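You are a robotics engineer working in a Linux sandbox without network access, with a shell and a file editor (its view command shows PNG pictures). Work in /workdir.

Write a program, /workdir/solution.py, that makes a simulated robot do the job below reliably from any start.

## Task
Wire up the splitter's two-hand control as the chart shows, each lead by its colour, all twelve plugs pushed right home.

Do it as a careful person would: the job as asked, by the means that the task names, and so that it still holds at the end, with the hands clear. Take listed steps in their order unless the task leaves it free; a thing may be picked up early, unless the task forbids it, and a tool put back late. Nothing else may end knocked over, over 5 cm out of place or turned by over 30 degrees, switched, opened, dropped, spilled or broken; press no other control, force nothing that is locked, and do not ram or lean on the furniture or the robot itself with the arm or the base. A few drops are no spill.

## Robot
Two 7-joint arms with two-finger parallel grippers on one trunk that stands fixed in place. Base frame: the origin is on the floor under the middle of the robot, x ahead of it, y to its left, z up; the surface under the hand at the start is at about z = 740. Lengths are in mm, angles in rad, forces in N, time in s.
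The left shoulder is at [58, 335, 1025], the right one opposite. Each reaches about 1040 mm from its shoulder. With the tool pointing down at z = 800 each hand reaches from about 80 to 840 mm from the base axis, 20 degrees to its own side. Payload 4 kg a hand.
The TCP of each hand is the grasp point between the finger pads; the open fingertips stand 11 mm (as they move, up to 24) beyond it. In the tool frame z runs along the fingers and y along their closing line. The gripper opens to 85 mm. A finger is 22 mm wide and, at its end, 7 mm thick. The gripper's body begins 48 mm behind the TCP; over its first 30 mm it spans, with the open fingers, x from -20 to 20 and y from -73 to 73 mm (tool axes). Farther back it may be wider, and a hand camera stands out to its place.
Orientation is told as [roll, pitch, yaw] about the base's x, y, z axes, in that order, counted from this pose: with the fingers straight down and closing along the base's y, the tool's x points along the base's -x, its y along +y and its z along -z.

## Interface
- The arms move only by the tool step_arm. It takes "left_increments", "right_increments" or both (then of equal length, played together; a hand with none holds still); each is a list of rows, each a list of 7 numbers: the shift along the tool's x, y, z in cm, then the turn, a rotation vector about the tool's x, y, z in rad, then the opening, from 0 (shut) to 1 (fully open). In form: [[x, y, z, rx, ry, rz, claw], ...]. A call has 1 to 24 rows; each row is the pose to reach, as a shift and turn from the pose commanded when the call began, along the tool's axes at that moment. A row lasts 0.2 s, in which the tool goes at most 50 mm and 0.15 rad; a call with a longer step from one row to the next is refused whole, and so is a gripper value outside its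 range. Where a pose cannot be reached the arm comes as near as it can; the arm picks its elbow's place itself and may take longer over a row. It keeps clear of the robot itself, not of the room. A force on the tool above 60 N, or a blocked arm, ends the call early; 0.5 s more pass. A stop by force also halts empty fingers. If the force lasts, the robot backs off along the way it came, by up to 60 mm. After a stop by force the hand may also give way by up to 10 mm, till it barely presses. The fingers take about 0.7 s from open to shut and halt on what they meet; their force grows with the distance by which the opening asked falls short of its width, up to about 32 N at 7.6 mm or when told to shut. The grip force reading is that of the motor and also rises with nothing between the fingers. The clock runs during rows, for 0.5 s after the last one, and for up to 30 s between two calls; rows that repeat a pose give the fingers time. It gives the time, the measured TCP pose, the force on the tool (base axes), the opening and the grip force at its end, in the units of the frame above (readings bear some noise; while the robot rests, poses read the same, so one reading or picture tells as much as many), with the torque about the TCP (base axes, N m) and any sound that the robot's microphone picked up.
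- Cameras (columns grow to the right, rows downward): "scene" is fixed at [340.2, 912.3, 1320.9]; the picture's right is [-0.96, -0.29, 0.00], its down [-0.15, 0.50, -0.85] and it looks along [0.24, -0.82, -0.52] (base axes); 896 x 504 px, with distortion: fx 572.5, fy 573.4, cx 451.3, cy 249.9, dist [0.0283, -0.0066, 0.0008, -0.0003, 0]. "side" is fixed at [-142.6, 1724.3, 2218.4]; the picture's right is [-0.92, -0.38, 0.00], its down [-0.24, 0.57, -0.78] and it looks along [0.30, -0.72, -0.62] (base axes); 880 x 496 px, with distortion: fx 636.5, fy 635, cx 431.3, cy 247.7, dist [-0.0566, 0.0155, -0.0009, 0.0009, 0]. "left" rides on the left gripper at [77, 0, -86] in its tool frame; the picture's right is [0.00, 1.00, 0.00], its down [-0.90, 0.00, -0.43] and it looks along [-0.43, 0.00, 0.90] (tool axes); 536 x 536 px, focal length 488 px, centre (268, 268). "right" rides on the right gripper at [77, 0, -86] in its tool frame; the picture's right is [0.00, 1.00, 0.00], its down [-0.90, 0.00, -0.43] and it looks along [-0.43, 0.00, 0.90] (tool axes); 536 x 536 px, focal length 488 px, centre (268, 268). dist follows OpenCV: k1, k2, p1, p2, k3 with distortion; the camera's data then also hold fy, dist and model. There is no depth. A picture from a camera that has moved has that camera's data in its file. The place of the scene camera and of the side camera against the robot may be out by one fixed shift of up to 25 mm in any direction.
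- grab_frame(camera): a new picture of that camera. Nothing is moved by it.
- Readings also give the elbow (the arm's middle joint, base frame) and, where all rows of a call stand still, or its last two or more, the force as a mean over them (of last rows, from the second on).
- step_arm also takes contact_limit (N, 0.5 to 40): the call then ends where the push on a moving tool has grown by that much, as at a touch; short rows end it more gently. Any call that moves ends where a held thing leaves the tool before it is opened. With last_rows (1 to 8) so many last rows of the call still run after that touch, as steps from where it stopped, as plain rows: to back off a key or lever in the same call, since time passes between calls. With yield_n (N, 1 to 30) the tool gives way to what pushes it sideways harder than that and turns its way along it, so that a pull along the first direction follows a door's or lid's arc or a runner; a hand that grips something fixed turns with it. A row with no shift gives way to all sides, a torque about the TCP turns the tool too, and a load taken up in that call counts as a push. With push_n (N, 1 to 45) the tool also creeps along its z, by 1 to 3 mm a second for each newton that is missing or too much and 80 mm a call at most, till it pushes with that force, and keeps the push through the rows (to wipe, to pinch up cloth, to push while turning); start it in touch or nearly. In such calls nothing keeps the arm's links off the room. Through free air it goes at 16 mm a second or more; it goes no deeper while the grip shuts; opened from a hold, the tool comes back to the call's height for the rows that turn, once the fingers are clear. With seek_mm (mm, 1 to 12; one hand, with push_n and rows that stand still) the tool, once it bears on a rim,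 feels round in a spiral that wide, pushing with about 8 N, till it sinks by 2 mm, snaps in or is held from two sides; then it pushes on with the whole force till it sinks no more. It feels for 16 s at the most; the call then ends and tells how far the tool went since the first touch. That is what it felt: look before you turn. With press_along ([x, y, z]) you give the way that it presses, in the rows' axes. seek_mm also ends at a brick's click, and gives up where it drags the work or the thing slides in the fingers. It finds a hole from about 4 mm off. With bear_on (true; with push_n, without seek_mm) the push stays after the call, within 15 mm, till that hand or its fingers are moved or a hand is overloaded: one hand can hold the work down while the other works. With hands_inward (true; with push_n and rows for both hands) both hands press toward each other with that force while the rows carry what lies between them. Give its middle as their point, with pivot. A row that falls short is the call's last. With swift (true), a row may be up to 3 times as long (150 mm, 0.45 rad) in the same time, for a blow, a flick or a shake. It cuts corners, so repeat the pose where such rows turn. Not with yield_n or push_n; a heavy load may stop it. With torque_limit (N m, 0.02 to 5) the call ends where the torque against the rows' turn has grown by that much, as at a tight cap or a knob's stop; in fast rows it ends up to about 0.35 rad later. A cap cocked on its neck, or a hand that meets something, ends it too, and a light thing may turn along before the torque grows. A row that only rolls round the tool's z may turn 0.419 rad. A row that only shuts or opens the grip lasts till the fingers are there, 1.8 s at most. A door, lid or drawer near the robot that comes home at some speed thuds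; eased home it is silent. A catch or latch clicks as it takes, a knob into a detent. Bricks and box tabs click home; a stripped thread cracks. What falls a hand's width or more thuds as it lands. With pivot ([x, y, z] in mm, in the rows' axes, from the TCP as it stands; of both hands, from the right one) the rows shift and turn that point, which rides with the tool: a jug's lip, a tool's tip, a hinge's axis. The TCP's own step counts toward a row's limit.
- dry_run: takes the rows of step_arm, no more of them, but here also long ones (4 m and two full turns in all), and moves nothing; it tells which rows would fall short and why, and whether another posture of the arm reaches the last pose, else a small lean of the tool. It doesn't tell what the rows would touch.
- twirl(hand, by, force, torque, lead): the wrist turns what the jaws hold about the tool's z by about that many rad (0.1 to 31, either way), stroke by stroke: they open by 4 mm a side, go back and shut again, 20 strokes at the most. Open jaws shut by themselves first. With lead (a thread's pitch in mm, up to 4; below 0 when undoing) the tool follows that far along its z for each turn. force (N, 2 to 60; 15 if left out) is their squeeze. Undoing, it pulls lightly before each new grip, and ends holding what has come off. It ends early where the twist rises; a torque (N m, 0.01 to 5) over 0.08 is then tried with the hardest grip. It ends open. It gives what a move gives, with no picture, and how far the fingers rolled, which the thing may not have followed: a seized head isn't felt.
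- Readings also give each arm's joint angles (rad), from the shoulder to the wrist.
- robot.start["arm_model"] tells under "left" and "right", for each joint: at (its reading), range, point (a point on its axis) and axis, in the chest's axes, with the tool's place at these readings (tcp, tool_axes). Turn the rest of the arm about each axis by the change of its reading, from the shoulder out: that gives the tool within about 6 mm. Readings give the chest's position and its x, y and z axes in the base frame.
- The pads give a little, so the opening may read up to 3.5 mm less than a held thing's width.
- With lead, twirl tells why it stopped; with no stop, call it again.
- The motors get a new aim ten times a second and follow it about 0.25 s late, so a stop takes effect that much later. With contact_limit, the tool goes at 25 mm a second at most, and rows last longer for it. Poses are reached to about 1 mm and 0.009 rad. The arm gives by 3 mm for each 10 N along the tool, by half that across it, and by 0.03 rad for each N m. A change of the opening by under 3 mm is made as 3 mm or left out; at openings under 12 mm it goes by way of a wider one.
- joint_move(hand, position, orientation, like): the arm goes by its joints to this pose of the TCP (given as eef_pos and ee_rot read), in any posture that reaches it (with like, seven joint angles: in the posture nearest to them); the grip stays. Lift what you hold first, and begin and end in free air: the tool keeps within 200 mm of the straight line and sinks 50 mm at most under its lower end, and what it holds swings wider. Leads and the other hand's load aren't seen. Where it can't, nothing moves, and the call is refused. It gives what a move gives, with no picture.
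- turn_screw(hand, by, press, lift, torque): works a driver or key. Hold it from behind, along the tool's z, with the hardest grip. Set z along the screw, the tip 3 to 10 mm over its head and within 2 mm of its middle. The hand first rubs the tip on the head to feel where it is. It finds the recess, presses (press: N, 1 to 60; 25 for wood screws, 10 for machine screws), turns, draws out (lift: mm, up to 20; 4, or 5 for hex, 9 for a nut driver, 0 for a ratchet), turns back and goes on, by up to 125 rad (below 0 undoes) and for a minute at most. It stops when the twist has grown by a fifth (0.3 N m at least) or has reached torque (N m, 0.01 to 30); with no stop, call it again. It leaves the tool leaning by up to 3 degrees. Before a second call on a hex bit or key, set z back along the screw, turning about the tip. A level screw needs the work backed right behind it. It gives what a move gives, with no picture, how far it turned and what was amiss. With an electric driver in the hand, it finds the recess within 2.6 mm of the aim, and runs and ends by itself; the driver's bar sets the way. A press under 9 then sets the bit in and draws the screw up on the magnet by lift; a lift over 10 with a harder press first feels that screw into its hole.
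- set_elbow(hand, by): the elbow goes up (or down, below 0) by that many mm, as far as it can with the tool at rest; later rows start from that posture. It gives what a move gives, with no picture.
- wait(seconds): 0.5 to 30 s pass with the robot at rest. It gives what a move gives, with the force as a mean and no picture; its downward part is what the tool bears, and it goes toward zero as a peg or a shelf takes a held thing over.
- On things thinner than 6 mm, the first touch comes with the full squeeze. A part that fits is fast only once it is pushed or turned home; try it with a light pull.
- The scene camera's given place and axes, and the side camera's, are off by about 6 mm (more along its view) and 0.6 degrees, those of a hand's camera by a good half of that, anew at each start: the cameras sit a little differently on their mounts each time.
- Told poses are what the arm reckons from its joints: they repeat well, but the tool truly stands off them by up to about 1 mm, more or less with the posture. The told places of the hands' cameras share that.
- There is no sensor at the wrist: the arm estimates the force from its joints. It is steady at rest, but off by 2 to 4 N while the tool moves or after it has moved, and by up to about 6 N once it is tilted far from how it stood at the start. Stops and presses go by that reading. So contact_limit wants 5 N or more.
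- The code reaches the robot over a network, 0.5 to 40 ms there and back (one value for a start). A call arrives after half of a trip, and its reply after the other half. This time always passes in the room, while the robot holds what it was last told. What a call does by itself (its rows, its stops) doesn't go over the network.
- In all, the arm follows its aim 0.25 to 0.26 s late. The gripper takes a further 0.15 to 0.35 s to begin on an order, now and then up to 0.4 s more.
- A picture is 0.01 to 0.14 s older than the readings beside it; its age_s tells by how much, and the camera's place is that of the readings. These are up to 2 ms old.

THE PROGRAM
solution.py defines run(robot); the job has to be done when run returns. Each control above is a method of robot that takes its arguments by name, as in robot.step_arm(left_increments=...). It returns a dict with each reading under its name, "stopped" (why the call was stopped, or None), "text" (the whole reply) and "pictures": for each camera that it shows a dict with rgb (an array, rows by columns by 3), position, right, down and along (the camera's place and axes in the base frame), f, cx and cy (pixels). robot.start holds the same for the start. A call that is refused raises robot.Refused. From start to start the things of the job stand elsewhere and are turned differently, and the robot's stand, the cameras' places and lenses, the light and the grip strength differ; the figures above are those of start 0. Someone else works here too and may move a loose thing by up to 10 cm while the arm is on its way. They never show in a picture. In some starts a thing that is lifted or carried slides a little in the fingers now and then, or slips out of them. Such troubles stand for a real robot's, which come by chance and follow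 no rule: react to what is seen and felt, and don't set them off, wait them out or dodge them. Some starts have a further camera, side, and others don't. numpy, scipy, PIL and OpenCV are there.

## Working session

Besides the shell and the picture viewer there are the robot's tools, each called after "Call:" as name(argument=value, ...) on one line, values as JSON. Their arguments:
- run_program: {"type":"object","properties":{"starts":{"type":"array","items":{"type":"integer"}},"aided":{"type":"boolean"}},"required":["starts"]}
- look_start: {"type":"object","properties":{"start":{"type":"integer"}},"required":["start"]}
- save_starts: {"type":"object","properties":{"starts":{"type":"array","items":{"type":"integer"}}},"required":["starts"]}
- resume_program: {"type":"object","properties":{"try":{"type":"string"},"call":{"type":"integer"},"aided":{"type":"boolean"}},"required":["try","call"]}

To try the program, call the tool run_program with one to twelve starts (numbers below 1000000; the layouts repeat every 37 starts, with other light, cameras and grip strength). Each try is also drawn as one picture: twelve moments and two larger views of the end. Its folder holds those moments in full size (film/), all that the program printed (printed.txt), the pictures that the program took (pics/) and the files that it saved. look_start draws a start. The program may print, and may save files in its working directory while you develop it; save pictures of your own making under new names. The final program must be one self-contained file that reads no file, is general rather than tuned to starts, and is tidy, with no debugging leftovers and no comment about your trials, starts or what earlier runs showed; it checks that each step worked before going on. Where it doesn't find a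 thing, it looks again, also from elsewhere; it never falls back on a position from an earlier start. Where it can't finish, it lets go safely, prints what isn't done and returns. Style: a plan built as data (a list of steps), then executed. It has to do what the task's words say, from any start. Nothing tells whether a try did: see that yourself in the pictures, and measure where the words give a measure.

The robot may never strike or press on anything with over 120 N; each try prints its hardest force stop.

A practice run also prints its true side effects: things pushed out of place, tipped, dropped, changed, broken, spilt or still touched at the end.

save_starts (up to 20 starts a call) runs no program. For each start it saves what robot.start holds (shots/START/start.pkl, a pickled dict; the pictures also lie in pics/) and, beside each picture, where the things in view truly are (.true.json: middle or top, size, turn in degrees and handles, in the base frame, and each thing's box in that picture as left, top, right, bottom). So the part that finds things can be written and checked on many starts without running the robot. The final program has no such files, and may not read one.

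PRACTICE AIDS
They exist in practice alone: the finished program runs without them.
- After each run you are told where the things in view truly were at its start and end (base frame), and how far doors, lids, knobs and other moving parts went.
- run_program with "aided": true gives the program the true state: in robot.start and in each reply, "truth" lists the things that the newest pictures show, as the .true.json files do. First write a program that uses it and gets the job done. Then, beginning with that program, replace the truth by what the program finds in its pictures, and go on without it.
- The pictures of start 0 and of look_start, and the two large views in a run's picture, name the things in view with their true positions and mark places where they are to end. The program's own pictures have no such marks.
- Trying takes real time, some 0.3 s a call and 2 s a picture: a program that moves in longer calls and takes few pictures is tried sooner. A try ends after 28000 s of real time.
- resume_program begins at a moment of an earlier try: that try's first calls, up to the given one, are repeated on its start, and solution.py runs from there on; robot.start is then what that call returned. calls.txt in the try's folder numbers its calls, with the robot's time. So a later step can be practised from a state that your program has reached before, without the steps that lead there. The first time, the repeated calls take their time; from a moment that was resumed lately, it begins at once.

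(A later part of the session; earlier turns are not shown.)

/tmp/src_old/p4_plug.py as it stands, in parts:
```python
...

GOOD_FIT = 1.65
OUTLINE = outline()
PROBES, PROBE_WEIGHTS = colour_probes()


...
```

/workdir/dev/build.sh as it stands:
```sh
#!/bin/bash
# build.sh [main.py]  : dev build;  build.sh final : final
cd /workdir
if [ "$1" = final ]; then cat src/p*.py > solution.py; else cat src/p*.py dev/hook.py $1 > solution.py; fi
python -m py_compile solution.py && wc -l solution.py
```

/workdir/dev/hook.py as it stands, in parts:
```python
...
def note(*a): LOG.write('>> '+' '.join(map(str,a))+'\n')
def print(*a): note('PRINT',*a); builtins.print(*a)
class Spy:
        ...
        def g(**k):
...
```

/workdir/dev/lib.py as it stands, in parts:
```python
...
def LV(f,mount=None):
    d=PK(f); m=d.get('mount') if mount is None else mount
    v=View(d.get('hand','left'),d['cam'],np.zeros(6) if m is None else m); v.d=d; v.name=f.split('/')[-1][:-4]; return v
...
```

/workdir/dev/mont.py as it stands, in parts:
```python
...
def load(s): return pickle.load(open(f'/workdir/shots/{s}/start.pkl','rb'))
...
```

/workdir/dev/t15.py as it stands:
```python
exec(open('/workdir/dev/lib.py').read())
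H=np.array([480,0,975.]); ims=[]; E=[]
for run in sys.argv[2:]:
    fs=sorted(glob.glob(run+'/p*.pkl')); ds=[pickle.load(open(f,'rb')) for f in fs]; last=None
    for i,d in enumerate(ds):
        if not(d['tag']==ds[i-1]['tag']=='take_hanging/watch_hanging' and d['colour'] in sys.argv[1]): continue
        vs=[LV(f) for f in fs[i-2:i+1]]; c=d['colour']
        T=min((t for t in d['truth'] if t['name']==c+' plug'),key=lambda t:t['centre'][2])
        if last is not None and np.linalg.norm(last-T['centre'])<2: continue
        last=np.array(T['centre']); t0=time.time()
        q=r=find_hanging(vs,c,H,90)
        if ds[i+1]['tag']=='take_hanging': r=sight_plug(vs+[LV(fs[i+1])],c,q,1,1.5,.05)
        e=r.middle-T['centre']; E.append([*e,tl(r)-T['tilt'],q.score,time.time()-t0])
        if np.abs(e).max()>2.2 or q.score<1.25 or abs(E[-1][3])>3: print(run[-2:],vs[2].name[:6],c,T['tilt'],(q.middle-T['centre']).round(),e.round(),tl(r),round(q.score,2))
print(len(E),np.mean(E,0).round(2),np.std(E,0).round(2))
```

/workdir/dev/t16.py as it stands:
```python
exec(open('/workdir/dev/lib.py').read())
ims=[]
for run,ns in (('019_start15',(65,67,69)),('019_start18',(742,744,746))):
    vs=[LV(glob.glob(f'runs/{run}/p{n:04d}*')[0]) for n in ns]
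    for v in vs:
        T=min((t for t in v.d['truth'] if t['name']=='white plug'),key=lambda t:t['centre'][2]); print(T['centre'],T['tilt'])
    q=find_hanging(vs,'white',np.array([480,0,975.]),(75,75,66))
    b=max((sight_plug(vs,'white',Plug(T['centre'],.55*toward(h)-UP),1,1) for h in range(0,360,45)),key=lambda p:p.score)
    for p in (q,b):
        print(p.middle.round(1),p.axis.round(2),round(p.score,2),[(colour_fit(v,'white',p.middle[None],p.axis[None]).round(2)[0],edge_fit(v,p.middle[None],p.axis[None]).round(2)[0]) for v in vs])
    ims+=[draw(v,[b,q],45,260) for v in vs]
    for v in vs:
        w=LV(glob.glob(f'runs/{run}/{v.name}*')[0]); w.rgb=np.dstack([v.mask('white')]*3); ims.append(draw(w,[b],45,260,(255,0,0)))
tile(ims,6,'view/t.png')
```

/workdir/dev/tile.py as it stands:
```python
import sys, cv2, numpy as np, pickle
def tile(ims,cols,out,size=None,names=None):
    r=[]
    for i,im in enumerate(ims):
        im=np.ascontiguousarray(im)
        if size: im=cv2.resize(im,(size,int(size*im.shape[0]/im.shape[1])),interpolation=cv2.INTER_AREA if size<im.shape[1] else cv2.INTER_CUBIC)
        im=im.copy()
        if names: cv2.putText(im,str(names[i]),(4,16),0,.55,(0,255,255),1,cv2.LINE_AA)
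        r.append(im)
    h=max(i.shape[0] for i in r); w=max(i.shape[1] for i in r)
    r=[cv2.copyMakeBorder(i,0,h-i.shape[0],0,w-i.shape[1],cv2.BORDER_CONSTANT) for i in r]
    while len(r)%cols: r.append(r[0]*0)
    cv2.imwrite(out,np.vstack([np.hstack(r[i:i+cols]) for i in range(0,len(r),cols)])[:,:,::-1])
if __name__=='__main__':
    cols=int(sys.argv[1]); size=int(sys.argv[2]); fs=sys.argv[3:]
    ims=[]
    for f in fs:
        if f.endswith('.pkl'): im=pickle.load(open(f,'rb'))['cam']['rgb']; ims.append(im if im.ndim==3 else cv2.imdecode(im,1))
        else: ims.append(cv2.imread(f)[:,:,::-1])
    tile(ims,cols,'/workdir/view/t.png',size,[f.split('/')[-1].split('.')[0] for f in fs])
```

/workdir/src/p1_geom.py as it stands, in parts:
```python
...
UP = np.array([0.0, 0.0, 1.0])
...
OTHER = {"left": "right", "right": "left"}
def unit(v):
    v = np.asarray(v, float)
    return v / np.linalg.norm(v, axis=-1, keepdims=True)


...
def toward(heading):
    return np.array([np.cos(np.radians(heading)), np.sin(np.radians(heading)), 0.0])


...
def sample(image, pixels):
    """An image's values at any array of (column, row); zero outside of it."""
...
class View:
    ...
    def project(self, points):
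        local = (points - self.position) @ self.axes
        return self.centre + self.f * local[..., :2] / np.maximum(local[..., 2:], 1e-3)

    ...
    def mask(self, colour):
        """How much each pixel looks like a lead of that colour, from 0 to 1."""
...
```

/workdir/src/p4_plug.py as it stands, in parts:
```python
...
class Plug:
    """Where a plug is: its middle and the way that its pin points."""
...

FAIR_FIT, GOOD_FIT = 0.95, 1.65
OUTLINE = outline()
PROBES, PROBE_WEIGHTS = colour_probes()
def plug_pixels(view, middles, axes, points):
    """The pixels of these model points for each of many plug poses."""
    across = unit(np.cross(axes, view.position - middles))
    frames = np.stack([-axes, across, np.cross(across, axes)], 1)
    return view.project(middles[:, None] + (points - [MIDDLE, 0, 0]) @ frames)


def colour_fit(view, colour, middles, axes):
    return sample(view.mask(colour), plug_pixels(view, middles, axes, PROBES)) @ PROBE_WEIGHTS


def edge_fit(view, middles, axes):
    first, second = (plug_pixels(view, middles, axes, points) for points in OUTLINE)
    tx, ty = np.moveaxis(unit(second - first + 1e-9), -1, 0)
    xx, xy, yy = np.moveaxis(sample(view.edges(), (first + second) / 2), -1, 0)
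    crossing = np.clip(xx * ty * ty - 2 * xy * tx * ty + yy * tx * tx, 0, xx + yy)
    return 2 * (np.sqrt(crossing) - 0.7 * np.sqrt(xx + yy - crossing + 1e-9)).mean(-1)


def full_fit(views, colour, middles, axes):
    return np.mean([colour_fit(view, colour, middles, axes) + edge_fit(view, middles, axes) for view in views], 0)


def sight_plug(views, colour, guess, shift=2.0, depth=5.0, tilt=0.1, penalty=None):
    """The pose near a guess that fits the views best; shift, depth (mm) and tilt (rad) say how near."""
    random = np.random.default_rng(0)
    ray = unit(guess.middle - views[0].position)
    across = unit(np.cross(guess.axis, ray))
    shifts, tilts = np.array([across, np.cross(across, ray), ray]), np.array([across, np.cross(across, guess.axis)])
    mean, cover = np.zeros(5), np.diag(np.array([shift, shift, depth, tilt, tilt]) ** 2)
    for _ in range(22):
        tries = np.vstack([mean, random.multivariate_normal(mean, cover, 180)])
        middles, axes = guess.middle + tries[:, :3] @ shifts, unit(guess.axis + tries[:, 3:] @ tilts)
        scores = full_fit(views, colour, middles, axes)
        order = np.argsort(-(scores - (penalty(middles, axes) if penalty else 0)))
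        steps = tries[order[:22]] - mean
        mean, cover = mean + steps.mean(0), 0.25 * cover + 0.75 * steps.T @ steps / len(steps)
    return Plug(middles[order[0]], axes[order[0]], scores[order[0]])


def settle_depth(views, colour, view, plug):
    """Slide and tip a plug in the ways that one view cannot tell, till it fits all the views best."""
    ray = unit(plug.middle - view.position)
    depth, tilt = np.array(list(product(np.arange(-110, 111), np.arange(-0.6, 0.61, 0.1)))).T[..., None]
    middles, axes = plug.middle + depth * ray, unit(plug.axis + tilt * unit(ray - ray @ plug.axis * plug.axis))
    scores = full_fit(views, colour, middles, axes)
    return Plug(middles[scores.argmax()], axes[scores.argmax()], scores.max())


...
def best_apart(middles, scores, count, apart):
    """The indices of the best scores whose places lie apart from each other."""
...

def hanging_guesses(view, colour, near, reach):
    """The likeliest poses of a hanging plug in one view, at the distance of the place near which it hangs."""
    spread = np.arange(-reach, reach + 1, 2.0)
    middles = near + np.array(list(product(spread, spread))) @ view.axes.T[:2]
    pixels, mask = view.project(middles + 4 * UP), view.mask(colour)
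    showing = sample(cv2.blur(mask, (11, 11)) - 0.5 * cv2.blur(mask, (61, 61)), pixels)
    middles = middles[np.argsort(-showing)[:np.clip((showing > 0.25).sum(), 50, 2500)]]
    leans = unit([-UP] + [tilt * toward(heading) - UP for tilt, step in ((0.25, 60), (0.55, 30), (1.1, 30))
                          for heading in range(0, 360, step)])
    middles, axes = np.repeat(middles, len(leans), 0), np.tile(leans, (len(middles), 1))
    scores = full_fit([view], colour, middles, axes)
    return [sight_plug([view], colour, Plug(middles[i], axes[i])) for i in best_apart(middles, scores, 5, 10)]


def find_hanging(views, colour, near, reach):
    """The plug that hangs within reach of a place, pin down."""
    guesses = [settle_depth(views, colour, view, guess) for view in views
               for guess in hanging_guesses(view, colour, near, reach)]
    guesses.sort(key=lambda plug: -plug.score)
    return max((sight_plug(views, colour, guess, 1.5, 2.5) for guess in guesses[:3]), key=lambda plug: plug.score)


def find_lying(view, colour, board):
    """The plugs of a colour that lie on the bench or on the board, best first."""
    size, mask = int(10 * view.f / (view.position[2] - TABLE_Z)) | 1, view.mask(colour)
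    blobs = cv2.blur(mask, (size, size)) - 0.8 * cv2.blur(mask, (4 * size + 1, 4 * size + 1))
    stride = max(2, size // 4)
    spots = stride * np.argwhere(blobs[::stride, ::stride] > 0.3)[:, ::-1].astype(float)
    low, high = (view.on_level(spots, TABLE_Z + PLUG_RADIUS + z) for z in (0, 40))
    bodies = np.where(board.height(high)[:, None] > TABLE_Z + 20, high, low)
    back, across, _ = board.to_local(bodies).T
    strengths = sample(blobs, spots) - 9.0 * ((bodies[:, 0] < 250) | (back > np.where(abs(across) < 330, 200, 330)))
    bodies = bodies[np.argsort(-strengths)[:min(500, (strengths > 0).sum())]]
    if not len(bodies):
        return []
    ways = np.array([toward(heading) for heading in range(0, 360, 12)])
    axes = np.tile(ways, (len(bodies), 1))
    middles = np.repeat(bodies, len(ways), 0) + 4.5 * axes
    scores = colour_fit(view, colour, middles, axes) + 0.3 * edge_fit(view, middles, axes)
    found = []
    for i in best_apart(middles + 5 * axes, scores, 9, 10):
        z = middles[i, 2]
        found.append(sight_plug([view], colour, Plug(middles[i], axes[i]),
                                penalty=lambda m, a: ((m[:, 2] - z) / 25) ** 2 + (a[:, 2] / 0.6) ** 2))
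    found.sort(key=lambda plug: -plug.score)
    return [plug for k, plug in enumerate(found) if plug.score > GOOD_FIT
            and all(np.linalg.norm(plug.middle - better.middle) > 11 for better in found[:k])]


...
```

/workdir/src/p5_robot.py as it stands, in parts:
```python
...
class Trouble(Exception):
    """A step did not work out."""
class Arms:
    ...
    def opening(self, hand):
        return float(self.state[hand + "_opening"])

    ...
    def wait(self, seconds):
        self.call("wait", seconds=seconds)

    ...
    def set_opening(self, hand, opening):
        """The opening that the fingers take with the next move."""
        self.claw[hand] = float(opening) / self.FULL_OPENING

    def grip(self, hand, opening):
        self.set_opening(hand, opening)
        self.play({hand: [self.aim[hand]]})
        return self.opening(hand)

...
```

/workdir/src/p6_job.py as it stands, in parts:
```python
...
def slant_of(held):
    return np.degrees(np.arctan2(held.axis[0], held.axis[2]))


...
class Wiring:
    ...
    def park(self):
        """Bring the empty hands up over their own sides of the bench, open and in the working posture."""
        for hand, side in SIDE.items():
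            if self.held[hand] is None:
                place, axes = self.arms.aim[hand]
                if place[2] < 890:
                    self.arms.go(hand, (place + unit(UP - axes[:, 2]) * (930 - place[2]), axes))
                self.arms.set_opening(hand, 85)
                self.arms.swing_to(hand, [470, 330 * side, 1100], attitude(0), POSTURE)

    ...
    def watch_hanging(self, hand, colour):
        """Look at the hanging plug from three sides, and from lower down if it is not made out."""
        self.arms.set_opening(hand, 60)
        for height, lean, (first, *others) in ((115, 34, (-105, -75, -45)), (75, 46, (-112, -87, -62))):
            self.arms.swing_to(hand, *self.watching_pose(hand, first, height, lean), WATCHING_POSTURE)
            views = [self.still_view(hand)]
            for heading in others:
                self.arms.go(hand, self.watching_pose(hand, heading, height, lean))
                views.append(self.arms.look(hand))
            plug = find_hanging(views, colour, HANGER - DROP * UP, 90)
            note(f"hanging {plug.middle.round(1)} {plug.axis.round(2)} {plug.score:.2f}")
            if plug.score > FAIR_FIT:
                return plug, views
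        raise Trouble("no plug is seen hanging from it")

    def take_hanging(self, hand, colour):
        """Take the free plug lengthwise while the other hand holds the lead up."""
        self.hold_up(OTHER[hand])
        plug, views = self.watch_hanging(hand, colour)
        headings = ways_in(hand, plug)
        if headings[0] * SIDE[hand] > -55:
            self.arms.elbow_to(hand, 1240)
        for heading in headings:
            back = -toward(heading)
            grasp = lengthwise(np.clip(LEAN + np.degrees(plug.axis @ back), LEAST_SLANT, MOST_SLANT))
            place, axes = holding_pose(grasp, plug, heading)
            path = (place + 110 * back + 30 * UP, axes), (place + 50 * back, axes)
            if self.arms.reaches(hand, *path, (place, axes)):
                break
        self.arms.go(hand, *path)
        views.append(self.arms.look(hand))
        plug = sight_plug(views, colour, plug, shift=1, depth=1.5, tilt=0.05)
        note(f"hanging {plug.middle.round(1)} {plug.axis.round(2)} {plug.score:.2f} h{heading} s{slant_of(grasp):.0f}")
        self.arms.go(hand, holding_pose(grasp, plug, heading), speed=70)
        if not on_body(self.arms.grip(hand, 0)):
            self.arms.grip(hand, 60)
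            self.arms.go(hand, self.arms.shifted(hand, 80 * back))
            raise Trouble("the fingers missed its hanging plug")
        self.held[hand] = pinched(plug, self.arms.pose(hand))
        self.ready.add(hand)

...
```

View /workdir/view/t.png

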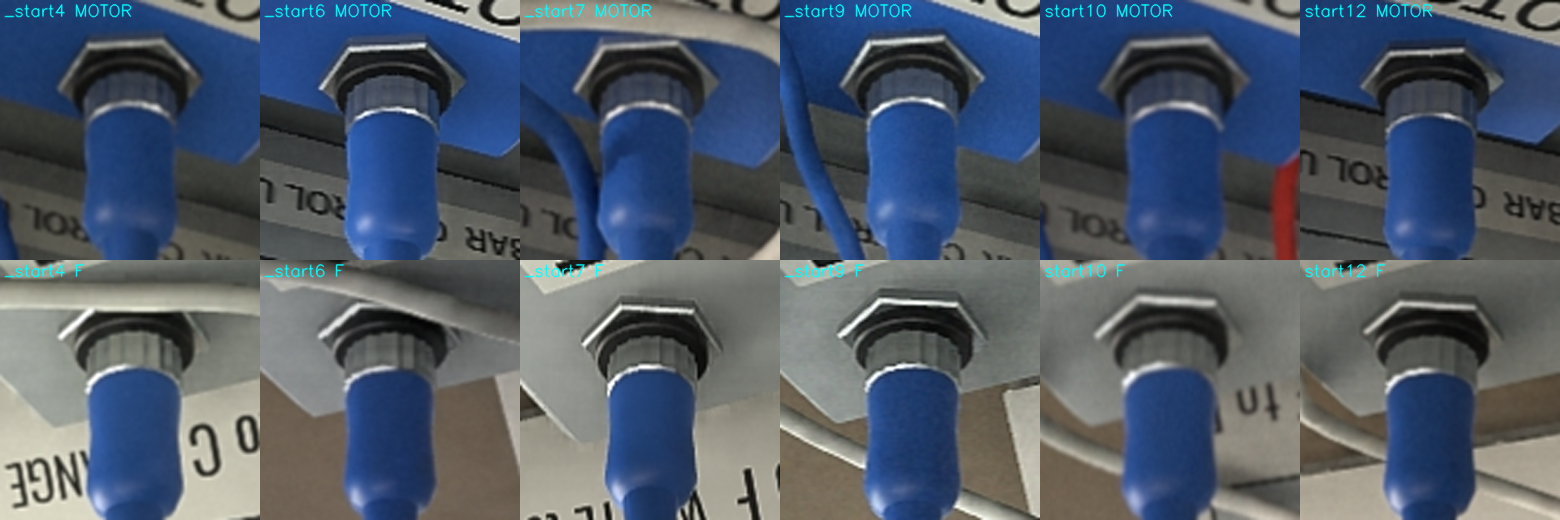

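```bash
cd /workdir; sh(){ awk -v a=$2 -v b=$3 '/^#/{n=substr($1,2)+0} n>=a&&n<=b' runs/$1/log.txt | grep -v still_view/wait | sed 's/ j\[[^]]*\]//g' | cut -c1-190; }; sh 022_start6 64 78; echo; sh 022_start7 138 166; cat > dev/sh.sh <<'E'
#!/bin/bash
awk -v a=$2 -v b=$3 '/^#/{n=substr($1,2)+0} n>=a&&n<=b' /workdir/runs/$1/log.txt | grep -v still_view/wait | sed 's/ j\[[^]]*\]//g' | cut -c1-${4:-190}
E
chmod +x dev/sh.sh
```

```text
#64 pic left watch_hanging/still_view [474,-11,1328]t18 [513,-29,988]t28 rerr[-0.2,-0.3,-0.2]t-2
#65 take_hanging/watch_hanging t=130/244 l [447,122,1089] F[-1,3,2] op60.3 e1242  
#66 pic left take_hanging/watch_hanging [474,-11,1328]t18 [513,-29,988]t28 rerr[-0.3,-0.4,-0.3]t-2
#67 take_hanging/watch_hanging t=132/249 l [392,89,1089] F[-1,4,1] op60.3 e1367  
#68 pic left take_hanging/watch_hanging [474,-11,1328]t18 [513,-29,988]t28 rerr[-0.2,-0.3,-0.2]t-2
>> hanging [521.9  25.8 922.9] [-0.05 -0.51 -0.86] 1.05
#70 take_hanging t=139/274 l [512,93,933] F[1,2,1] op60.3 e988  
#71 pic left take_hanging [474,-11,1328]t18 [513,-29,988]t28 rerr[-0.2,-0.4,-0.1]t-2
>> hanging [522.9  24.5 921.4] [-0.05 -0.51 -0.86] 0.86 h-80 s28
#72 take_hanging t=141/281 l [522,43,931] F[3,3,1] op60.3 e1002  
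#73 take_hanging/grip t=143/285 l [522,43,932] F[2,3,3] op0.0 e996  
#74 take_hanging/grip t=145/289 l [522,43,932] F[2,3,2] op60.3 e996  
#75 take_hanging t=146/294 l [508,122,932] F[0,3,2] op60.3 e977  
>> PRINT The white lead: the fingers missed its hanging plug.
#76 recover/wait t=147/298   
#77 park/swing_to t=151/307 l [470,330,1100] F[1,2,1] op60.3 e1347  
#78 take_hanging/hold_up t=153/311 r [465,-26,1339] F[0,1,0] op14.4 e1295  

#138 pic left watch_hanging/still_view [500,40,951]t4 [470,-17,1323]t38 rerr[2.6,0.1,-3.6]t+7
#139 take_hanging/watch_hanging t=250/536 l [447,121,1090] F[0,1,-1] op60.1 e1243  
#140 pic left take_hanging/watch_hanging [500,40,951]t4 [470,-17,1323]t38 rerr[2.5,0.0,-3.6]t+7
#141 take_hanging/watch_hanging t=251/539 l [391,89,1090] F[0,0,-1] op60.5 e1365  
#142 pic left take_hanging/watch_hanging [500,40,951]t4 [470,-17,1323]t38 rerr[2.6,-0.0,-3.6]t+7
>> hanging [500.8  40.2 952.1] [-0.06 -0.01 -1.  ] 2.09
#144 take_hanging t=256/551 l [501,102,968] F[0,0,-1] op60.1 e1124  
#145 pic left take_hanging [500,40,951]t4 [470,-17,1323]t38 rerr[2.6,0.2,-3.5]t+7
>> hanging [500.8  39.8 951.4] [-0.06 -0.03 -1.  ] 2.08 h-90 s35
#146 take_hanging t=258/556 l [501,52,967] F[-2,0,-2] op60.1 e1125  
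#147 take_hanging/grip t=260/559 l [501,53,967] F[-1,0,-2] op14.8 e1125  
#148 let_hang t=262/567 l [470,129,1150] F[-1,0,-3] op0.0 e1294 | r [481,-140,1150] F[0,1,0] op14.4 e1079 stopped in row 7 (left hand): the held thing left the tool; the commanded pose is no
>> PRINT The red lead: stopped in row 7 (left hand): the held thing left the tool; the commanded pose is now the measured one.
#149 recover/wait t=263/572   
#150 park/swing_to t=266/578 l [470,330,1100] F[0,0,0] op0.0 e1345  
#151 take_hanging/hold_up t=270/592 r [480,-140,1290] F[0,1,-1] op14.4 e1404  
#152 take_hanging/hold_up t=273/601 r [465,-26,1340] F[1,1,0] op14.4 e1333  
#153 watch_hanging/swing_to t=278/615 l [512,121,1090] F[-1,0,-2] op0.0 e1180  
#155 pic left watch_hanging/still_view [498,33,947]t6 [470,-18,1323]t38 rerr[2.6,-0.2,-3.6]t+7
#157 pic left watch_hanging/still_view [498,33,947]t6 [470,-18,1323]t38 rerr[2.6,-0.2,-3.6]t+7
#159 pic left watch_hanging/still_view [498,33,947]t6 [470,-18,1323]t38 rerr[2.6,-0.2,-3.6]t+7
#160 take_hanging/watch_hanging t=292/638 l [447,121,1089] F[0,0,-1] op60.5 e1242  
#161 pic left take_hanging/watch_hanging [498,33,947]t6 [470,-18,1323]t38 rerr[2.5,-0.3,-3.5]t+7
#162 take_hanging/watch_hanging t=293/642 l [392,89,1089] F[0,2,-2] op60.5 e1366  
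#163 pic left take_hanging/watch_hanging [498,33,947]t6 [470,-18,1323]t38 rerr[2.5,-0.1,-3.5]t+7
>> hanging [498.7  34.  948.1] [-0.05 -0.08 -1.  ] 2.12
#165 take_hanging t=297/652 l [479,93,963] F[-1,2,-1] op60.5 e1185  
#166 pic left take_hanging [498,33,947]t6 [470,-17,1323]t38 rerr[2.8,0.2,-2.9]t+7
>> hanging [499.1  33.4 947.1] [-0.03 -0.11 -0.99] 2.07 h-70 s32
```

```bash
cd /workdir; sed -i "s/(('019_start15',(65,67,69)),('019_start18',(742,744,746)))/[(a.split(':')[0],eval(a.split(':')[1])) for a in sys.argv[1:]]/; s/(75,75,66)/90/; s/\.round(2)\[0\]/.round(2).item()/g" dev/t16.py; python dev/t16.py 022_start6:64,66,68; cp view/t.png view/t2.png; python dev/tile.py 4 390 runs/022_start6/p00{64,66,68,71}*; python -c "
import cv2,numpy as np
a,b=cv2.imread('view/t2.png'),cv2.imread('view/t.png'); cv2.imwrite('view/t.png',np.vstack([a,b]))"
```

```text
[513.0, -29.0, 988.0] 28
[513.0, -29.0, 988.0] 28
[513.0, -29.0, 988.0] 28
[521.9  25.8 922.9] [-0.05 -0.51 -0.86] 1.05 [(0.93, 0.29), (0.45, 0.2), (0.89, 0.38)]
[512.7 -28.9 988.4] [ 0.4   0.23 -0.89] 1.25 [(0.25, 0.82), (0.35, 0.89), (0.44, 1.01)]
```

View /workdir/view/t.png

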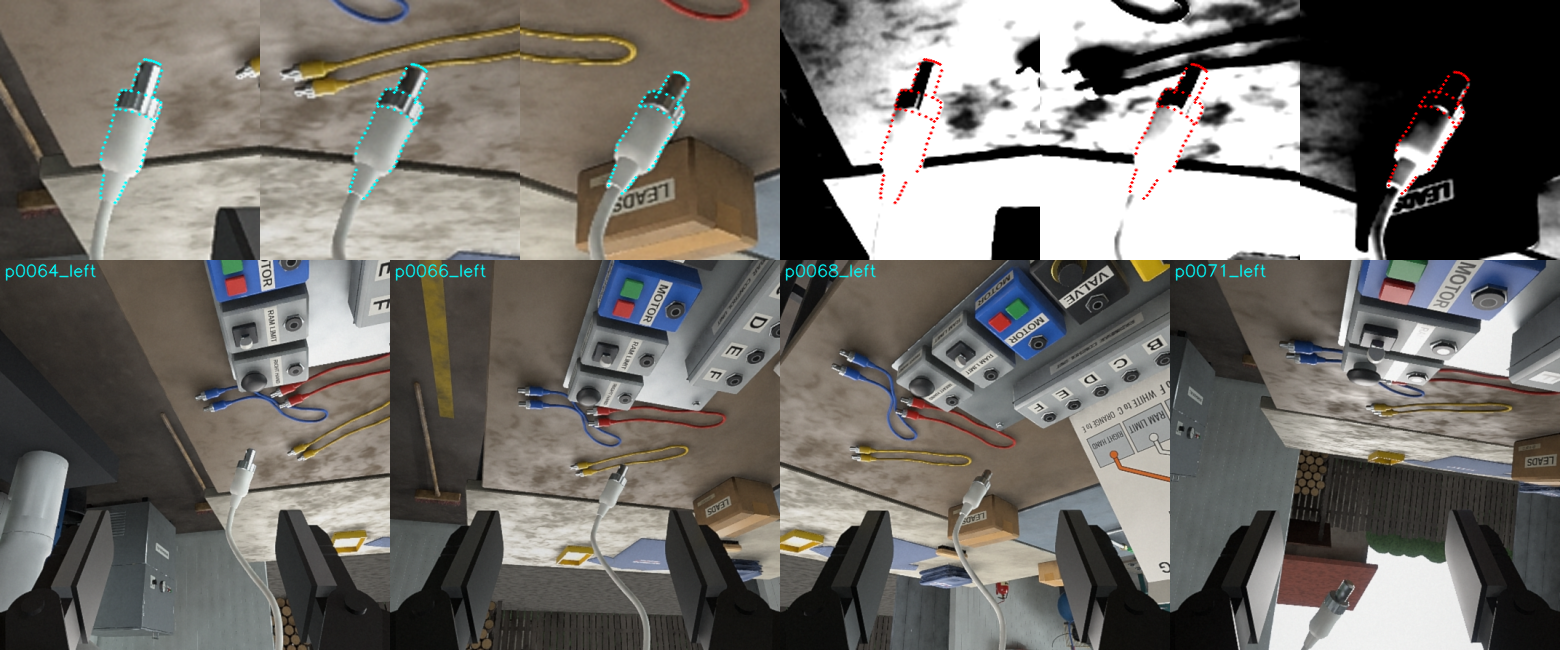

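```bash
cd /workdir; cat > dev/t20.py <<'E'
# builds /tmp/hang.pkl: (files, colour, true plug) for each hanging case
exec(open('/workdir/dev/lib.py').read())
out=[]
for run in sys.argv[2:]:
    fs=sorted(glob.glob(run+'/p*.pkl')); ds=[pickle.load(open(f,'rb')) for f in fs]; last=None
    for i,d in enumerate(ds):
        if not(d['tag']==ds[i-1]['tag']=='take_hanging/watch_hanging' and d['colour'] in sys.argv[1]): continue
        c=d['colour']; Ts=[min((t for t in e['truth'] if t['name']==c+' plug'),key=lambda t:t['centre'][2]) for e in ds[i-2:i+1]]; T=Ts[0]
        if np.ptp([t['centre'] for t in Ts],axis=0).max()>1: continue
        if last is not None and np.linalg.norm(last-T['centre'])<2: continue
        last=np.array(T['centre']); vs=[LV(f) for f in fs[i-2:i+1]]
        b=max((sight_plug(vs,c,Plug(T['centre'],np.tan(np.radians(T['tilt']))*toward(h)-UP),1,1) for h in range(0,360,60)),key=lambda p:p.score)
        out.append((fs[i-2:i+2],c,b.middle,b.axis))
        print(run[-2:],vs[0].name[1:5],T['tilt'],np.round([[colour_fit(v,c,b.middle[None],b.axis[None])[0],edge_fit(v,b.middle[None],b.axis[None])[0]] for v in vs],2).T.tolist())
pickle.dump(out,open(f'/workdir/dev/hang_{sys.argv[1][:3]}.pkl','wb'))
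E
python dev/t20.py white runs/018_* runs/019_* runs/022_*
```

```text
t1 0034 22 [[0.81, 0.92, 0.42], [0.89, 0.97, 0.59]]
t1 0067 23 [[0.91, 0.13, 0.53], [0.9, 0.69, 0.83]]
t2 0038 17 [[0.71, 0.63, 0.57], [1.22, 1.0, 0.89]]
t5 0040 5 [[0.8, 0.86, 0.51], [1.05, 1.07, 0.89]]
t5 0059 28 [[0.84, 0.43, 0.58], [0.83, 0.77, 0.67]]
t8 0060 3 [[0.79, 0.77, 0.59], [1.07, 0.91, 0.82]]
t8 0079 27 [[0.95, 0.58, 0.69], [0.79, 0.74, 0.88]]
15 0044 7 [[0.8, 0.78, 0.81], [1.12, 1.11, 1.09]]
15 0065 28 [[0.78, 0.17, 0.26], [0.76, 0.58, 0.82]]
18 0044 11 [[0.8, 0.9, 0.85], [1.13, 1.11, 1.08]]
18 0065 28 [[0.86, 0.29, 0.23], [0.86, 0.51, 0.46]]
18 0135 30 [[0.83, -0.02, -0.02], [0.91, 0.72, 0.78]]
18 0181 27 [[0.87, 0.12, 0.01], [0.92, 0.49, 0.86]]
18 0244 25 [[0.9, 0.65, 0.53], [0.96, 0.81, 0.78]]
18 0763 41 [[0.72, 0.77, 0.87], [1.0, 1.23, 1.04]]
26 0046 3 [[0.86, 0.76, 0.77], [1.08, 0.88, 0.83]]
26 0071 27 [[0.91, 0.48, 0.38], [1.08, 1.05, 1.05]]
34 0032 3 [[0.87, 0.97, 0.89], [0.92, 1.02, 1.05]]
34 0053 27 [[0.99, 0.7, 0.43], [0.85, 0.87, 0.84]]
10 0045 4 [[0.83, 0.99, 0.46], [1.03, 0.99, 0.72]]
10 0067 27 [[0.9, 0.64, 0.17], [0.84, 0.79, 0.9]]
12 0041 4 [[0.73, 0.93, 0.66], [1.14, 1.12, 1.03]]
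12 0063 26 [[0.82, 0.51, 0.65], [0.64, 0.76, 0.93]]
t4 0035 33 [[0.67, 0.78, 0.64], [1.07, 1.17, 0.96]]
t4 0058 38 [[0.65, 0.5, 0.55], [1.01, 0.88, 0.76]]
t6 0041 25 [[0.6, 0.76, 0.34], [1.08, 1.17, 0.76]]
t6 0064 28 [[0.25, 0.35, 0.44], [0.82, 0.89, 1.01]]
t7 0041 3 [[0.83, 0.95, 0.49], [1.11, 1.04, 0.9]]
t7 0071 30 [[0.83, 0.31, 0.41], [1.11, 0.85, 0.68]]
t9 0047 3 [[0.74, 0.94, 0.5], [0.98, 1.04, 0.86]]
t9 0075 28 [[0.88, 0.69, 0.7], [0.92, 0.91, 0.9]]
```

```bash
cd /workdir; cat > dev/t21.py <<'E'
exec(open('/workdir/dev/lib.py').read())
H=np.array([480,0,975.]); C=pickle.load(open('dev/hang_whi.pkl','rb'))
def guesses(view,colour,near,reach,step,rings,w,n):
    spread=np.arange(-reach,reach+1,step); middles=near+np.array(list(product(spread,spread)))@view.axes.T[:2]
    middles=middles[sample(cv2.blur(view.mask(colour),(15,15)),view.project(middles+4*UP))>0.15]
    leans=unit([-UP]+[t*toward(h)-UP for t,s in rings for h in range(0,360,s)])
    sc=np.array([w*colour_fit(view,colour,middles,a[None])+edge_fit(view,middles,a[None]) for a in leans])
    return [(middles[i],leans[sc[:,i].argmax()]) for i in best_apart(middles,sc.max(0),n,10)]
for name,step,rings,w in eval(sys.argv[1]):
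    R=[];t0=time.time()
    for fs,c,m,a in C:
        r=''
        for f in fs[:3]:
            v=LV(f); G=guesses(v,c,H,85,step,rings,w,9); ray=unit(m-v.position)
            d=[np.linalg.norm(np.cross(g-m,ray))<6 for g,_ in G]; r+=str(d.index(True)) if any(d) else '-'
        R.append(r)
    print(name,' '.join(R),round((time.time()-t0)/len(C),1))
E
R1="((.25,60),(.55,30),(1.1,30))"; R2="((.2,45),(.42,24),(.7,20),(1.2,24))"
python dev/t21.py "[('A',2,$R1,.4),('B',2,$R1,.15)]" > /tmp/a.txt & python dev/t21.py "[('C',2,$R2,.25)]" > /tmp/b.txt; wait; cat /tmp/a.txt /tmp/b.txt
```

```text
Traceback (most recent call last):
  File "/workdir/dev/t21.py", line 14, in <module>
    v=LV(f); G=guesses(v,c,H,85,step,rings,w,9); ray=unit(m-v.position)
               ~~~~~~~^^^^^^^^^^^^^^^^^^^^^^^^^
  File "/workdir/dev/t21.py", line 7, in guesses
    sc=np.array([w*colour_fit(view,colour,middles,a[None])+edge_fit(view,middles,a[None]) for a in leans])
                   ~~~~~~~~~~^^^^^^^^^^^^^^^^^^^^^^^^^^^^^
  File "<string>", line 367, in colour_fit
  File "<string>", line 362, in plug_pixels
ValueError: all input arrays must have the same shape
Traceback (most recent call last):
  File "/workdir/dev/t21.py", line 14, in <module>
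    v=LV(f); G=guesses(v,c,H,85,step,rings,w,9); ray=unit(m-v.position)
               ~~~~~~~^^^^^^^^^^^^^^^^^^^^^^^^^
  File "/workdir/dev/t21.py", line 7, in guesses
    sc=np.array([w*colour_fit(view,colour,middles,a[None])+edge_fit(view,middles,a[None]) for a in leans])
                   ~~~~~~~~~~^^^^^^^^^^^^^^^^^^^^^^^^^^^^^
  File "<string>", line 367, in colour_fit
  File "<string>", line 362, in plug_pixels
ValueError: all input arrays must have the same shape
```

```bash
cd /workdir; sed -i 's/frames = np.stack(\[-axes, across, np.cross(across, axes)\], 1)/frames = np.stack(np.broadcast_arrays(-axes, across, np.cross(across, axes)), 1)/' src/p4_plug.py
R1="((.25,60),(.55,30),(1.1,30))"; R2="((.2,45),(.42,24),(.7,20),(1.2,24))"
python dev/t21.py "[('A',2,$R1,.4),('B',2,$R1,.15)]" > /tmp/a.txt & python dev/t21.py "[('C',2,$R2,.25)]" > /tmp/b.txt; wait; cat /tmp/a.txt /tmp/b.txt
```

```text
A 21- 074 000 000 012 001 001 000 08- 000 0-- 0-- 0-6 026 000 000 001 000 001 002 01- 000 000 000 0-2 000 -71 005 014 106 000 2.5
B 52- 0-7 001 000 001 006 002 031 04- 000 2-- 1-- 1-8 08- 000 001 001 400 004 008 01- 000 000 0-2 2-- 002 882 005 024 118 001 2.9
C 155 1-8 100 000 080 001 020 000 08- 000 0-7 0-- 0-- 00- 000 002 000 000 003 007 00- 000 021 000 0-1 000 6-2 003 0-- 005 000 4.8
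```

```bash
cd /workdir; python - <<'E'
p='src/p4_plug.py'; s=open(p).read()
def rep(a,b):
    global s
    assert s.count(a)==1,(s.count(a),a)
    s=s.replace(a,b)
rep('''def full_fit(views, colour, middles, axes):
    return np.mean([colour_fit(view, colour, middles, axes) + edge_fit(view, middles, axes) for view in views], 0)


def sight_plug(views, colour, guess, shift=2.0, depth=5.0, tilt=0.1, penalty=None):
''','''def full_fit(views, colour, middles, axes, tint=1.0):
    """How well each pose fits the views by its edges and, with the weight tint, by its colour."""
    return np.mean([tint * colour_fit(v, colour, middles, axes) + edge_fit(v, middles, axes) for v in views], 0)


def sight_plug(views, colour, guess, shift=2.0, depth=5.0, tilt=0.1, tint=1.0, penalty=None):
''')
rep('''        scores = full_fit(views, colour, middles, axes)
        order''','''        scores = full_fit(views, colour, middles, axes, tint)
        order''')
rep('''    scores = full_fit(views, colour, middles, axes)
    return Plug(middles[scores.argmax()]''','''    scores = full_fit(views, colour, middles, axes, ALOFT_TINT)
    return Plug(middles[scores.argmax()]''')
rep('''FAIR_FIT, GOOD_FIT = 0.95, 1.65
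''','''GOOD_FIT = 1.65
# A hanging plug has no others near it but may have anything behind it, so its colour counts for less.
ALOFT_TINT, ALOFT_FIT = 0.4, 0.72
''')
a=s.index('def hanging_guesses'); b=s.index('def find_lying')
s=s[:a]+'''def hanging_guesses(view, colour, near, reach):
    """The likeliest poses of a hanging plug in one view, at the distance of the place near which it hangs."""
    spread = np.arange(-reach, reach + 1, 2.0)
    middles = near + np.array(list(product(spread, spread))) @ view.axes.T[:2]
    showing = sample(cv2.blur(view.mask(colour), (15, 15)), view.project(middles + 4 * UP))
    middles = middles[showing >= min(0.15, showing.max())]
    leans = unit([-UP] + [tilt * toward(heading) - UP for tilt, step in ((0.25, 60), (0.55, 30), (1.1, 30))
                          for heading in range(0, 360, step)])
    scores = np.array([full_fit([view], colour, middles, lean[None], ALOFT_TINT) for lean in leans])
    return [sight_plug([view], colour, Plug(middles[i], leans[scores[:, i].argmax()]), tint=ALOFT_TINT)
            for i in best_apart(middles, scores.max(0), 9 if colour == "white" else 4, 10)]


def find_hanging(views, colour, near, reach):
    """The plug that hangs within reach of a place, pin down."""
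    guesses = [settle_depth(views, colour, view, guess) for view in views
               for guess in hanging_guesses(view, colour, near, reach)]
    guesses.sort(key=lambda plug: -plug.score)
    return max((sight_plug(views, colour, guess, 1.5, 2.5, tint=ALOFT_TINT) for guess in guesses[:4]),
               key=lambda plug: plug.score)


'''+s[b:]
open(p,'w').write(s)
p='src/p6_job.py'; s=open(p).read()
rep("plug.score > FAIR_FIT","plug.score > ALOFT_FIT")
rep("shift=1, depth=1.5, tilt=0.05)","shift=1, depth=1.5, tilt=0.05, tint=ALOFT_TINT)")
open(p,'w').write(s)
E
cat > dev/t22.py <<'E'
exec(open('/workdir/dev/lib.py').read())
H=np.array([480,0,975.]); C=pickle.load(open(f'dev/hang_{sys.argv[1]}.pkl','rb'))[int(sys.argv[2])::2]; E=[]
for fs,c,m,a in C:
    vs=[LV(f) for f in fs]; t0=time.time(); q=find_hanging(vs[:3],c,H,90); dt=time.time()-t0
    G=[settle_depth(vs[:3],c,v,g) for v in vs[:3] for g in hanging_guesses(v,c,H,90)]
    hits=sum(np.linalg.norm(g.middle-m)<4 for g in G); F=[g for g in G if np.linalg.norm(g.middle-m)>15]
    f=sight_plug(vs[:3],c,max(F,key=lambda g:g.score),1.5,2.5,tint=ALOFT_TINT).score if F else 0
    e=np.linalg.norm(q.middle-m); E.append(f"{q.score:.2f}/{f:.2f}/{hits}"+(f'!{e:.0f}{fs[0][5:22]}' if e>2 else ''))
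print(' '.join(E),round(dt,1))
E
python dev/t22.py whi 0 > /tmp/a.txt & python dev/t22.py whi 1 > /tmp/b.txt; wait; cat /tmp/a.txt /tmp/b.txt
```

```text
1.10/0.86/2 1.29/0.77/4 1.02/0.45/4 1.10/0.90/3 0.90/0.75/2 0.89/0.66/1 0.89/0.60/2 1.41/0.74/4 1.30/0.68/3 1.14/0.63/2 1.07/0.67/4 1.06/0.71/4 1.13/0.57/1 1.05/0.66/3 1.11/0.80/3 1.21/0.72/4 7.1
1.03/0.64/1 1.31/0.57/2 1.22/0.55/3 1.42/0.78/3 1.44/0.61/2 0.91/0.69/1!240019_start18/p0135 1.13/0.66/2 1.26/0.65/3 1.37/0.82/4 1.22/0.74/4 1.41/0.63/3 1.35/0.60/5 1.23/0.66/1 1.32/1.10/3 1.25/0.87/2 5.1
```

```bash
cd /workdir; python - <<'E'
import re,glob,numpy as np
P=[]
for f in sorted(glob.glob('runs/01[89]_*/log.txt')+glob.glob('runs/022*/log.txt')):
    for l in open(f):
        if ' pic ' in l and 'take_hanging/watch' in l:
            m=re.findall(r'\[(-?\d+),(-?\d+),(-?\d+)\]t(\d+)',l.split('err')[0])
            if m: P.append(min([list(map(int,x)) for x in m],key=lambda x:x[2]))
P=np.array(P); P[:,:3]-=[480,0,975]; print(len(P),np.percentile(P,[0,1,5,50,95,99,100],axis=0).round()); print(np.percentile(np.linalg.norm(P[:,:3],axis=1),[50,90,99,100]))
E
```

```text
286 [[-54. -49. -28.   2.]
 [-52. -48. -25.   2.]
 [-50. -44. -22.   3.]
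 [ 12.  -4.   0.  26.]
 [ 32.  43.  11.  30.]
 [ 43.  45.  33.  53.]
 [ 44.  50.  35.  75.]]
[48.68264578 52.55473337 57.46303159 59.61543424]
```

```bash
cd /workdir; python - <<'E'
p='src/p4_plug.py'; s=open(p).read()
def rep(a,b):
    global s
    assert s.count(a)==1,(s.count(a),a)
    s=s.replace(a,b)
rep('''def settle_depth(views, colour, view, plug):
''','''def settle_depth(views, colour, view, plug, near, reach):
''')
rep("product(np.arange(-110, 111), np.arange(-0.6, 0.61, 0.1))","product(np.arange(-reach, reach), np.arange(-0.6, 0.61, 0.1))")
rep('''    scores = full_fit(views, colour, middles, axes, ALOFT_TINT)
    return Plug(''','''    scores = full_fit(views, colour, middles, axes, ALOFT_TINT) - (np.linalg.norm(middles - near, axis=1) > reach)
    return Plug(''')
rep('''    middles = near + np.array(list(product(spread, spread))) @ view.axes.T[:2]
''','''    middles = near + np.array([at for at in product(spread, spread) if np.hypot(*at) < reach]) @ view.axes.T[:2]
''')
rep("settle_depth(views, colour, view, guess) for","settle_depth(views, colour, view, guess, near, reach) for")
open(p,'w').write(s)
E
sed -i 's/HANGER - DROP \* UP, 90)/HANGER - DROP * UP, 80)/' src/p6_job.py; sed -i 's/H,90/H,80/g; s/c,v,g)/c,v,g,H,80)/' dev/t22.py dev/t15.py
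python dev/t22.py whi 0 > /tmp/a.txt & python dev/t22.py whi 1 > /tmp/b.txt; wait; cat /tmp/a.txt /tmp/b.txt;  (python dev/t15.py red,green runs/018_* runs/019_* runs/022_* > /tmp/a.txt &  python dev/t15.py yellow,orange runs/018_* runs/019_* runs/022_* > /tmp/b.txt; wait); tail -n 4 /tmp/a.txt /tmp/b.txt
```

```text
1.10/0.57/3 1.29/0.66/5 1.02/0.45/4 1.10/0.64/3 0.90/0.75/3 0.89/0.66/1 0.89/0.63/2 1.41/0.69/6 1.30/0.57/3 1.14/0.63/3 1.07/0.67/4 1.06/0.51/4 1.13/0.69/1 1.05/0.66/3 1.11/0.60/4 1.21/0.56/4 6.0
1.03/0.55/1 1.31/0.60/4 1.22/0.56/3 1.42/0.59/3 1.44/0.58/2 0.91/0.61/1 1.13/0.66/2 1.26/0.64/3 1.37/0.54/4 1.22/0.62/4 1.41/0.59/3 1.35/0.66/5 1.23/0.66/1 1.32/0.66/3 1.25/0.57/2 4.0
==> /tmp/a.txt <==
57 [ 0.06  0.1  -0.23  0.15  1.44  2.31] [0.74 0.83 0.84 0.62 0.06 0.11]

==> /tmp/b.txt <==
45 [-0.01 -0.22 -0.15  0.17  1.44  2.35] [0.73 0.79 0.8  0.84 0.05 0.16]
```

```bash
cd /workdir; sed -i 's/ALOFT_TINT, ALOFT_FIT = 0.4, 0.72/ALOFT_TINT, ALOFT_FIT = 0.4, 0.8/' src/p4_plug.py; grep -n "left the tool" runs/0*/log.txt | grep -v PRINT | cut -c1-120; dev/sh.sh 019_start18 72 122 150 | grep -v "still_view\|find_hole\|>> tap" | head -50; dev/sh.sh 018_start8 22 28 150
```

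```text
runs/018_start8/log.txt:29:#27 take_hanging/hold_up t=54/80 l [486,336,907] F[0,0,0] op0.0 j[-0.8,0.8,-1.4,1.9,-2.1,-1.2
runs/019_start18/log.txt:128:#110 find_hole/press t=199/265 l [644,24,842] F[0,1,0] op0.0 j[-0.1,1.4,-1.6,1.6,-1.3,-1.4,
runs/022_start7/log.txt:169:#148 let_hang t=262/567 l [470,129,1150] F[-1,0,-3] op0.0 j[-0.8,0.9,-2.1,1.8,-2.2,-1.2,-0.3
#72 take_hanging/hold_up t=139/179 r [464,-27,1340] F[0,-1,0] op14.7 e1343  
#73 watch_hanging/swing_to t=143/185 l [512,121,1090] F[2,1,0] op60.8 e1179  
#77 take_hanging/watch_hanging t=149/190 l [448,122,1090] F[1,-2,-1] op60.8 e1241  
#78 pic left take_hanging/watch_hanging [465,18,986]t28 [473,-11,1329]t16 rerr[-1.2,0.5,0.2]t-1
#79 take_hanging/watch_hanging t=150/193 l [392,90,1090] F[1,0,0] op60.8 e1365  
#80 pic left take_hanging/watch_hanging [465,18,986]t28 [473,-11,1329]t16 rerr[-1.2,0.5,0.2]t-1
>> hanging [470.8  32.1 994.2] [ 0.25 -0.35 -0.9 ] 1.29 6.0
>> PRINT The white lead: no plug is seen hanging from it.
#81 recover/wait t=153/195   
#82 park/swing_to t=155/199 l [470,330,1100] F[2,0,-2] op60.8 e1346  
#83 take_hanging/hold_up t=157/200 r [464,-27,1340] F[-1,2,0] op14.7 e1343  
#84 watch_hanging/swing_to t=162/206 l [513,121,1090] F[0,0,0] op60.8 e1178  
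#88 take_hanging/watch_hanging t=167/212 l [447,121,1090] F[0,0,0] op60.8 e1240  
#89 pic left take_hanging/watch_hanging [465,18,986]t28 [473,-11,1329]t16 rerr[-1.2,0.5,0.2]t-1
#90 take_hanging/watch_hanging t=169/215 l [391,89,1090] F[2,-2,1] op60.8 e1363  
#91 pic left take_hanging/watch_hanging [465,18,986]t28 [473,-11,1329]t16 rerr[-1.2,0.5,0.2]t-1
>> hanging [471.   32.7 994.5] [ 0.41 -0.18 -0.89] 1.31 5.3
#92 take_hanging/elbow_to t=172/218 l [391,88,1090] F[-1,-1,1] op60.8 e1243  
#94 take_hanging t=174/221 l [418,74,1006] F[0,0,1] op60.8 e1232  
#95 pic left take_hanging [465,18,986]t28 [473,-11,1329]t16 rerr[-1.2,0.5,0.3]t-1
>> hanging [470.5  32.1 993.3] [ 0.38 -0.2  -0.9 ] 0.99 5.2 h-40 s28
#96 take_hanging t=176/223 l [456,42,1005] F[-1,-1,1] op60.8 e1207  
#97 take_hanging/grip t=178/226 l [456,42,1005] F[-1,-2,1] op14.7 e1207  
#98 plug_in t=180/232 l [638,26,874] F[2,-3,1] op14.7 e1110 | r [523,-199,950] F[0,1,2] op14.7 e1252  
#99 pic left plug_in/look_at_held [650,17,846]t17 [533,-190,933]t3 lerr[1.1,-3.4,10.9]t+17 rerr[-1.1,0.6,0.3]t+1
>> held [ 3.  1. -0.] 0.47
>> mouth C [1.2 0.5 0. ]
#100 plug_in t=182/235 l [639,26,852] F[-3,0,9] op14.7 e1099  
>> PRINT The white lead: stopped in row 4 (left hand): the held thing left the tool; the commanded pose is now the measured one.
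#111 recover/wait t=200/267   
#112 recover/park t=202/268 l [624,33,927] F[0,0,-1] op0.0 e1146  
#113 park/swing_to t=205/272 l [470,330,1100] F[2,-2,-2] op0.0 e1344  
#114 take_hanging/hold_up t=209/279 r [523,-198,1290] F[-3,0,1] op14.4 e1392  
#115 take_hanging/hold_up t=212/285 r [465,-25,1339] F[-2,0,1] op14.7 e1344  
#116 watch_hanging/swing_to t=216/294 l [512,120,1089] F[1,-1,1] op0.0 e1178  
#22 pick_up t=48/67 l [485,336,841] F[-2,0,0] op28.1 e1261  
#23 pic left pick_up [481,334,747]t90 [478,300,747]t90
>> lying [482.1 334.2 742.9] [-0.95 -0.3  -0.11] 2.20 0.7 True 28
#24 pick_up t=50/69 l [486,336,788] F[-1,0,0] op28.1 e1233  
#25 pick_up/feel t=51/72 l [486,336,766] F[1,0,2] op28.1 e1222  
#26 pick_up/grip t=52/75 l [486,336,766] F[1,0,2] op14.3 e1222  
#27 take_hanging/hold_up t=54/80 l [486,336,907] F[0,0,0] op0.0 e1310 stopped in row 7 (left hand): the held thing left the tool; the commanded pose i
>> PRINT white lead: stopped in row 7 (left hand): the held thing left the tool; the commanded pose is now the measured one
#28 wait t=56/82   
```

```bash
cd /workdir
python - <<'E'
p='src/p6_job.py'; s=open(p).read()
def rep(a,b):
    global s
    assert s.count(a)==1,(s.count(a),a)
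    s=s.replace(a,b)
rep('''h{heading} s{slant_of(grasp):.0f}")
''','''h{heading} s{slant_of(grasp):.0f}")
        if plug.score < ALOFT_FIT - 0.1:
            raise Trouble("its hanging plug is not where it seemed to be")
''')
rep('''                self.arms.set_opening(hand, 85)
                self.arms.swing_to''','''                if self.arms.opening(hand) < 15:
                    self.arms.grip(hand, 60)
                self.arms.set_opening(hand, 85)
                self.arms.swing_to''')
open(p,'w').write(s)
E
cat > dev/m_drop.py <<'E'

_run=run; _W=Wiring
DROPS={('white','hold_up',1),('red','look_at_held',1),('green','hold_up',2),('blue','look_at_held',2),('orange','hold_up',1)}
class Wiring(_W):
    count={}
    def due(s,what):
        k=(s.arms.robot.colour,what); s.count[k]=s.count.get(k,0)+1; return (*k,s.count[k]) in DROPS
    def drop(s,hand):
        note('BAD injected drop',hand); s.arms.grip(hand,30); s.arms.wait(1); s.arms.grip(hand,0); raise Trouble('dropped')
    def hold_up(s,holder):
        _W.hold_up(s,holder)
        if s.due('hold_up'): s.drop(holder)
    def look_at_held(s,hand):
        v=_W.look_at_held(s,hand)
        if s.due('look_at_held'):
            if s.held[OTHER[hand]]:
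                o=OTHER[hand]; note('BAD injected drop',o); s.arms.grip(o,30); s.arms.wait(1); s.arms.grip(o,0)
            else: s.drop(hand)
        return v
def run(robot):
    _run(Spy(robot))
E
dev/build.sh dev/m_drop.py
```

```text
1231 solution.py
```

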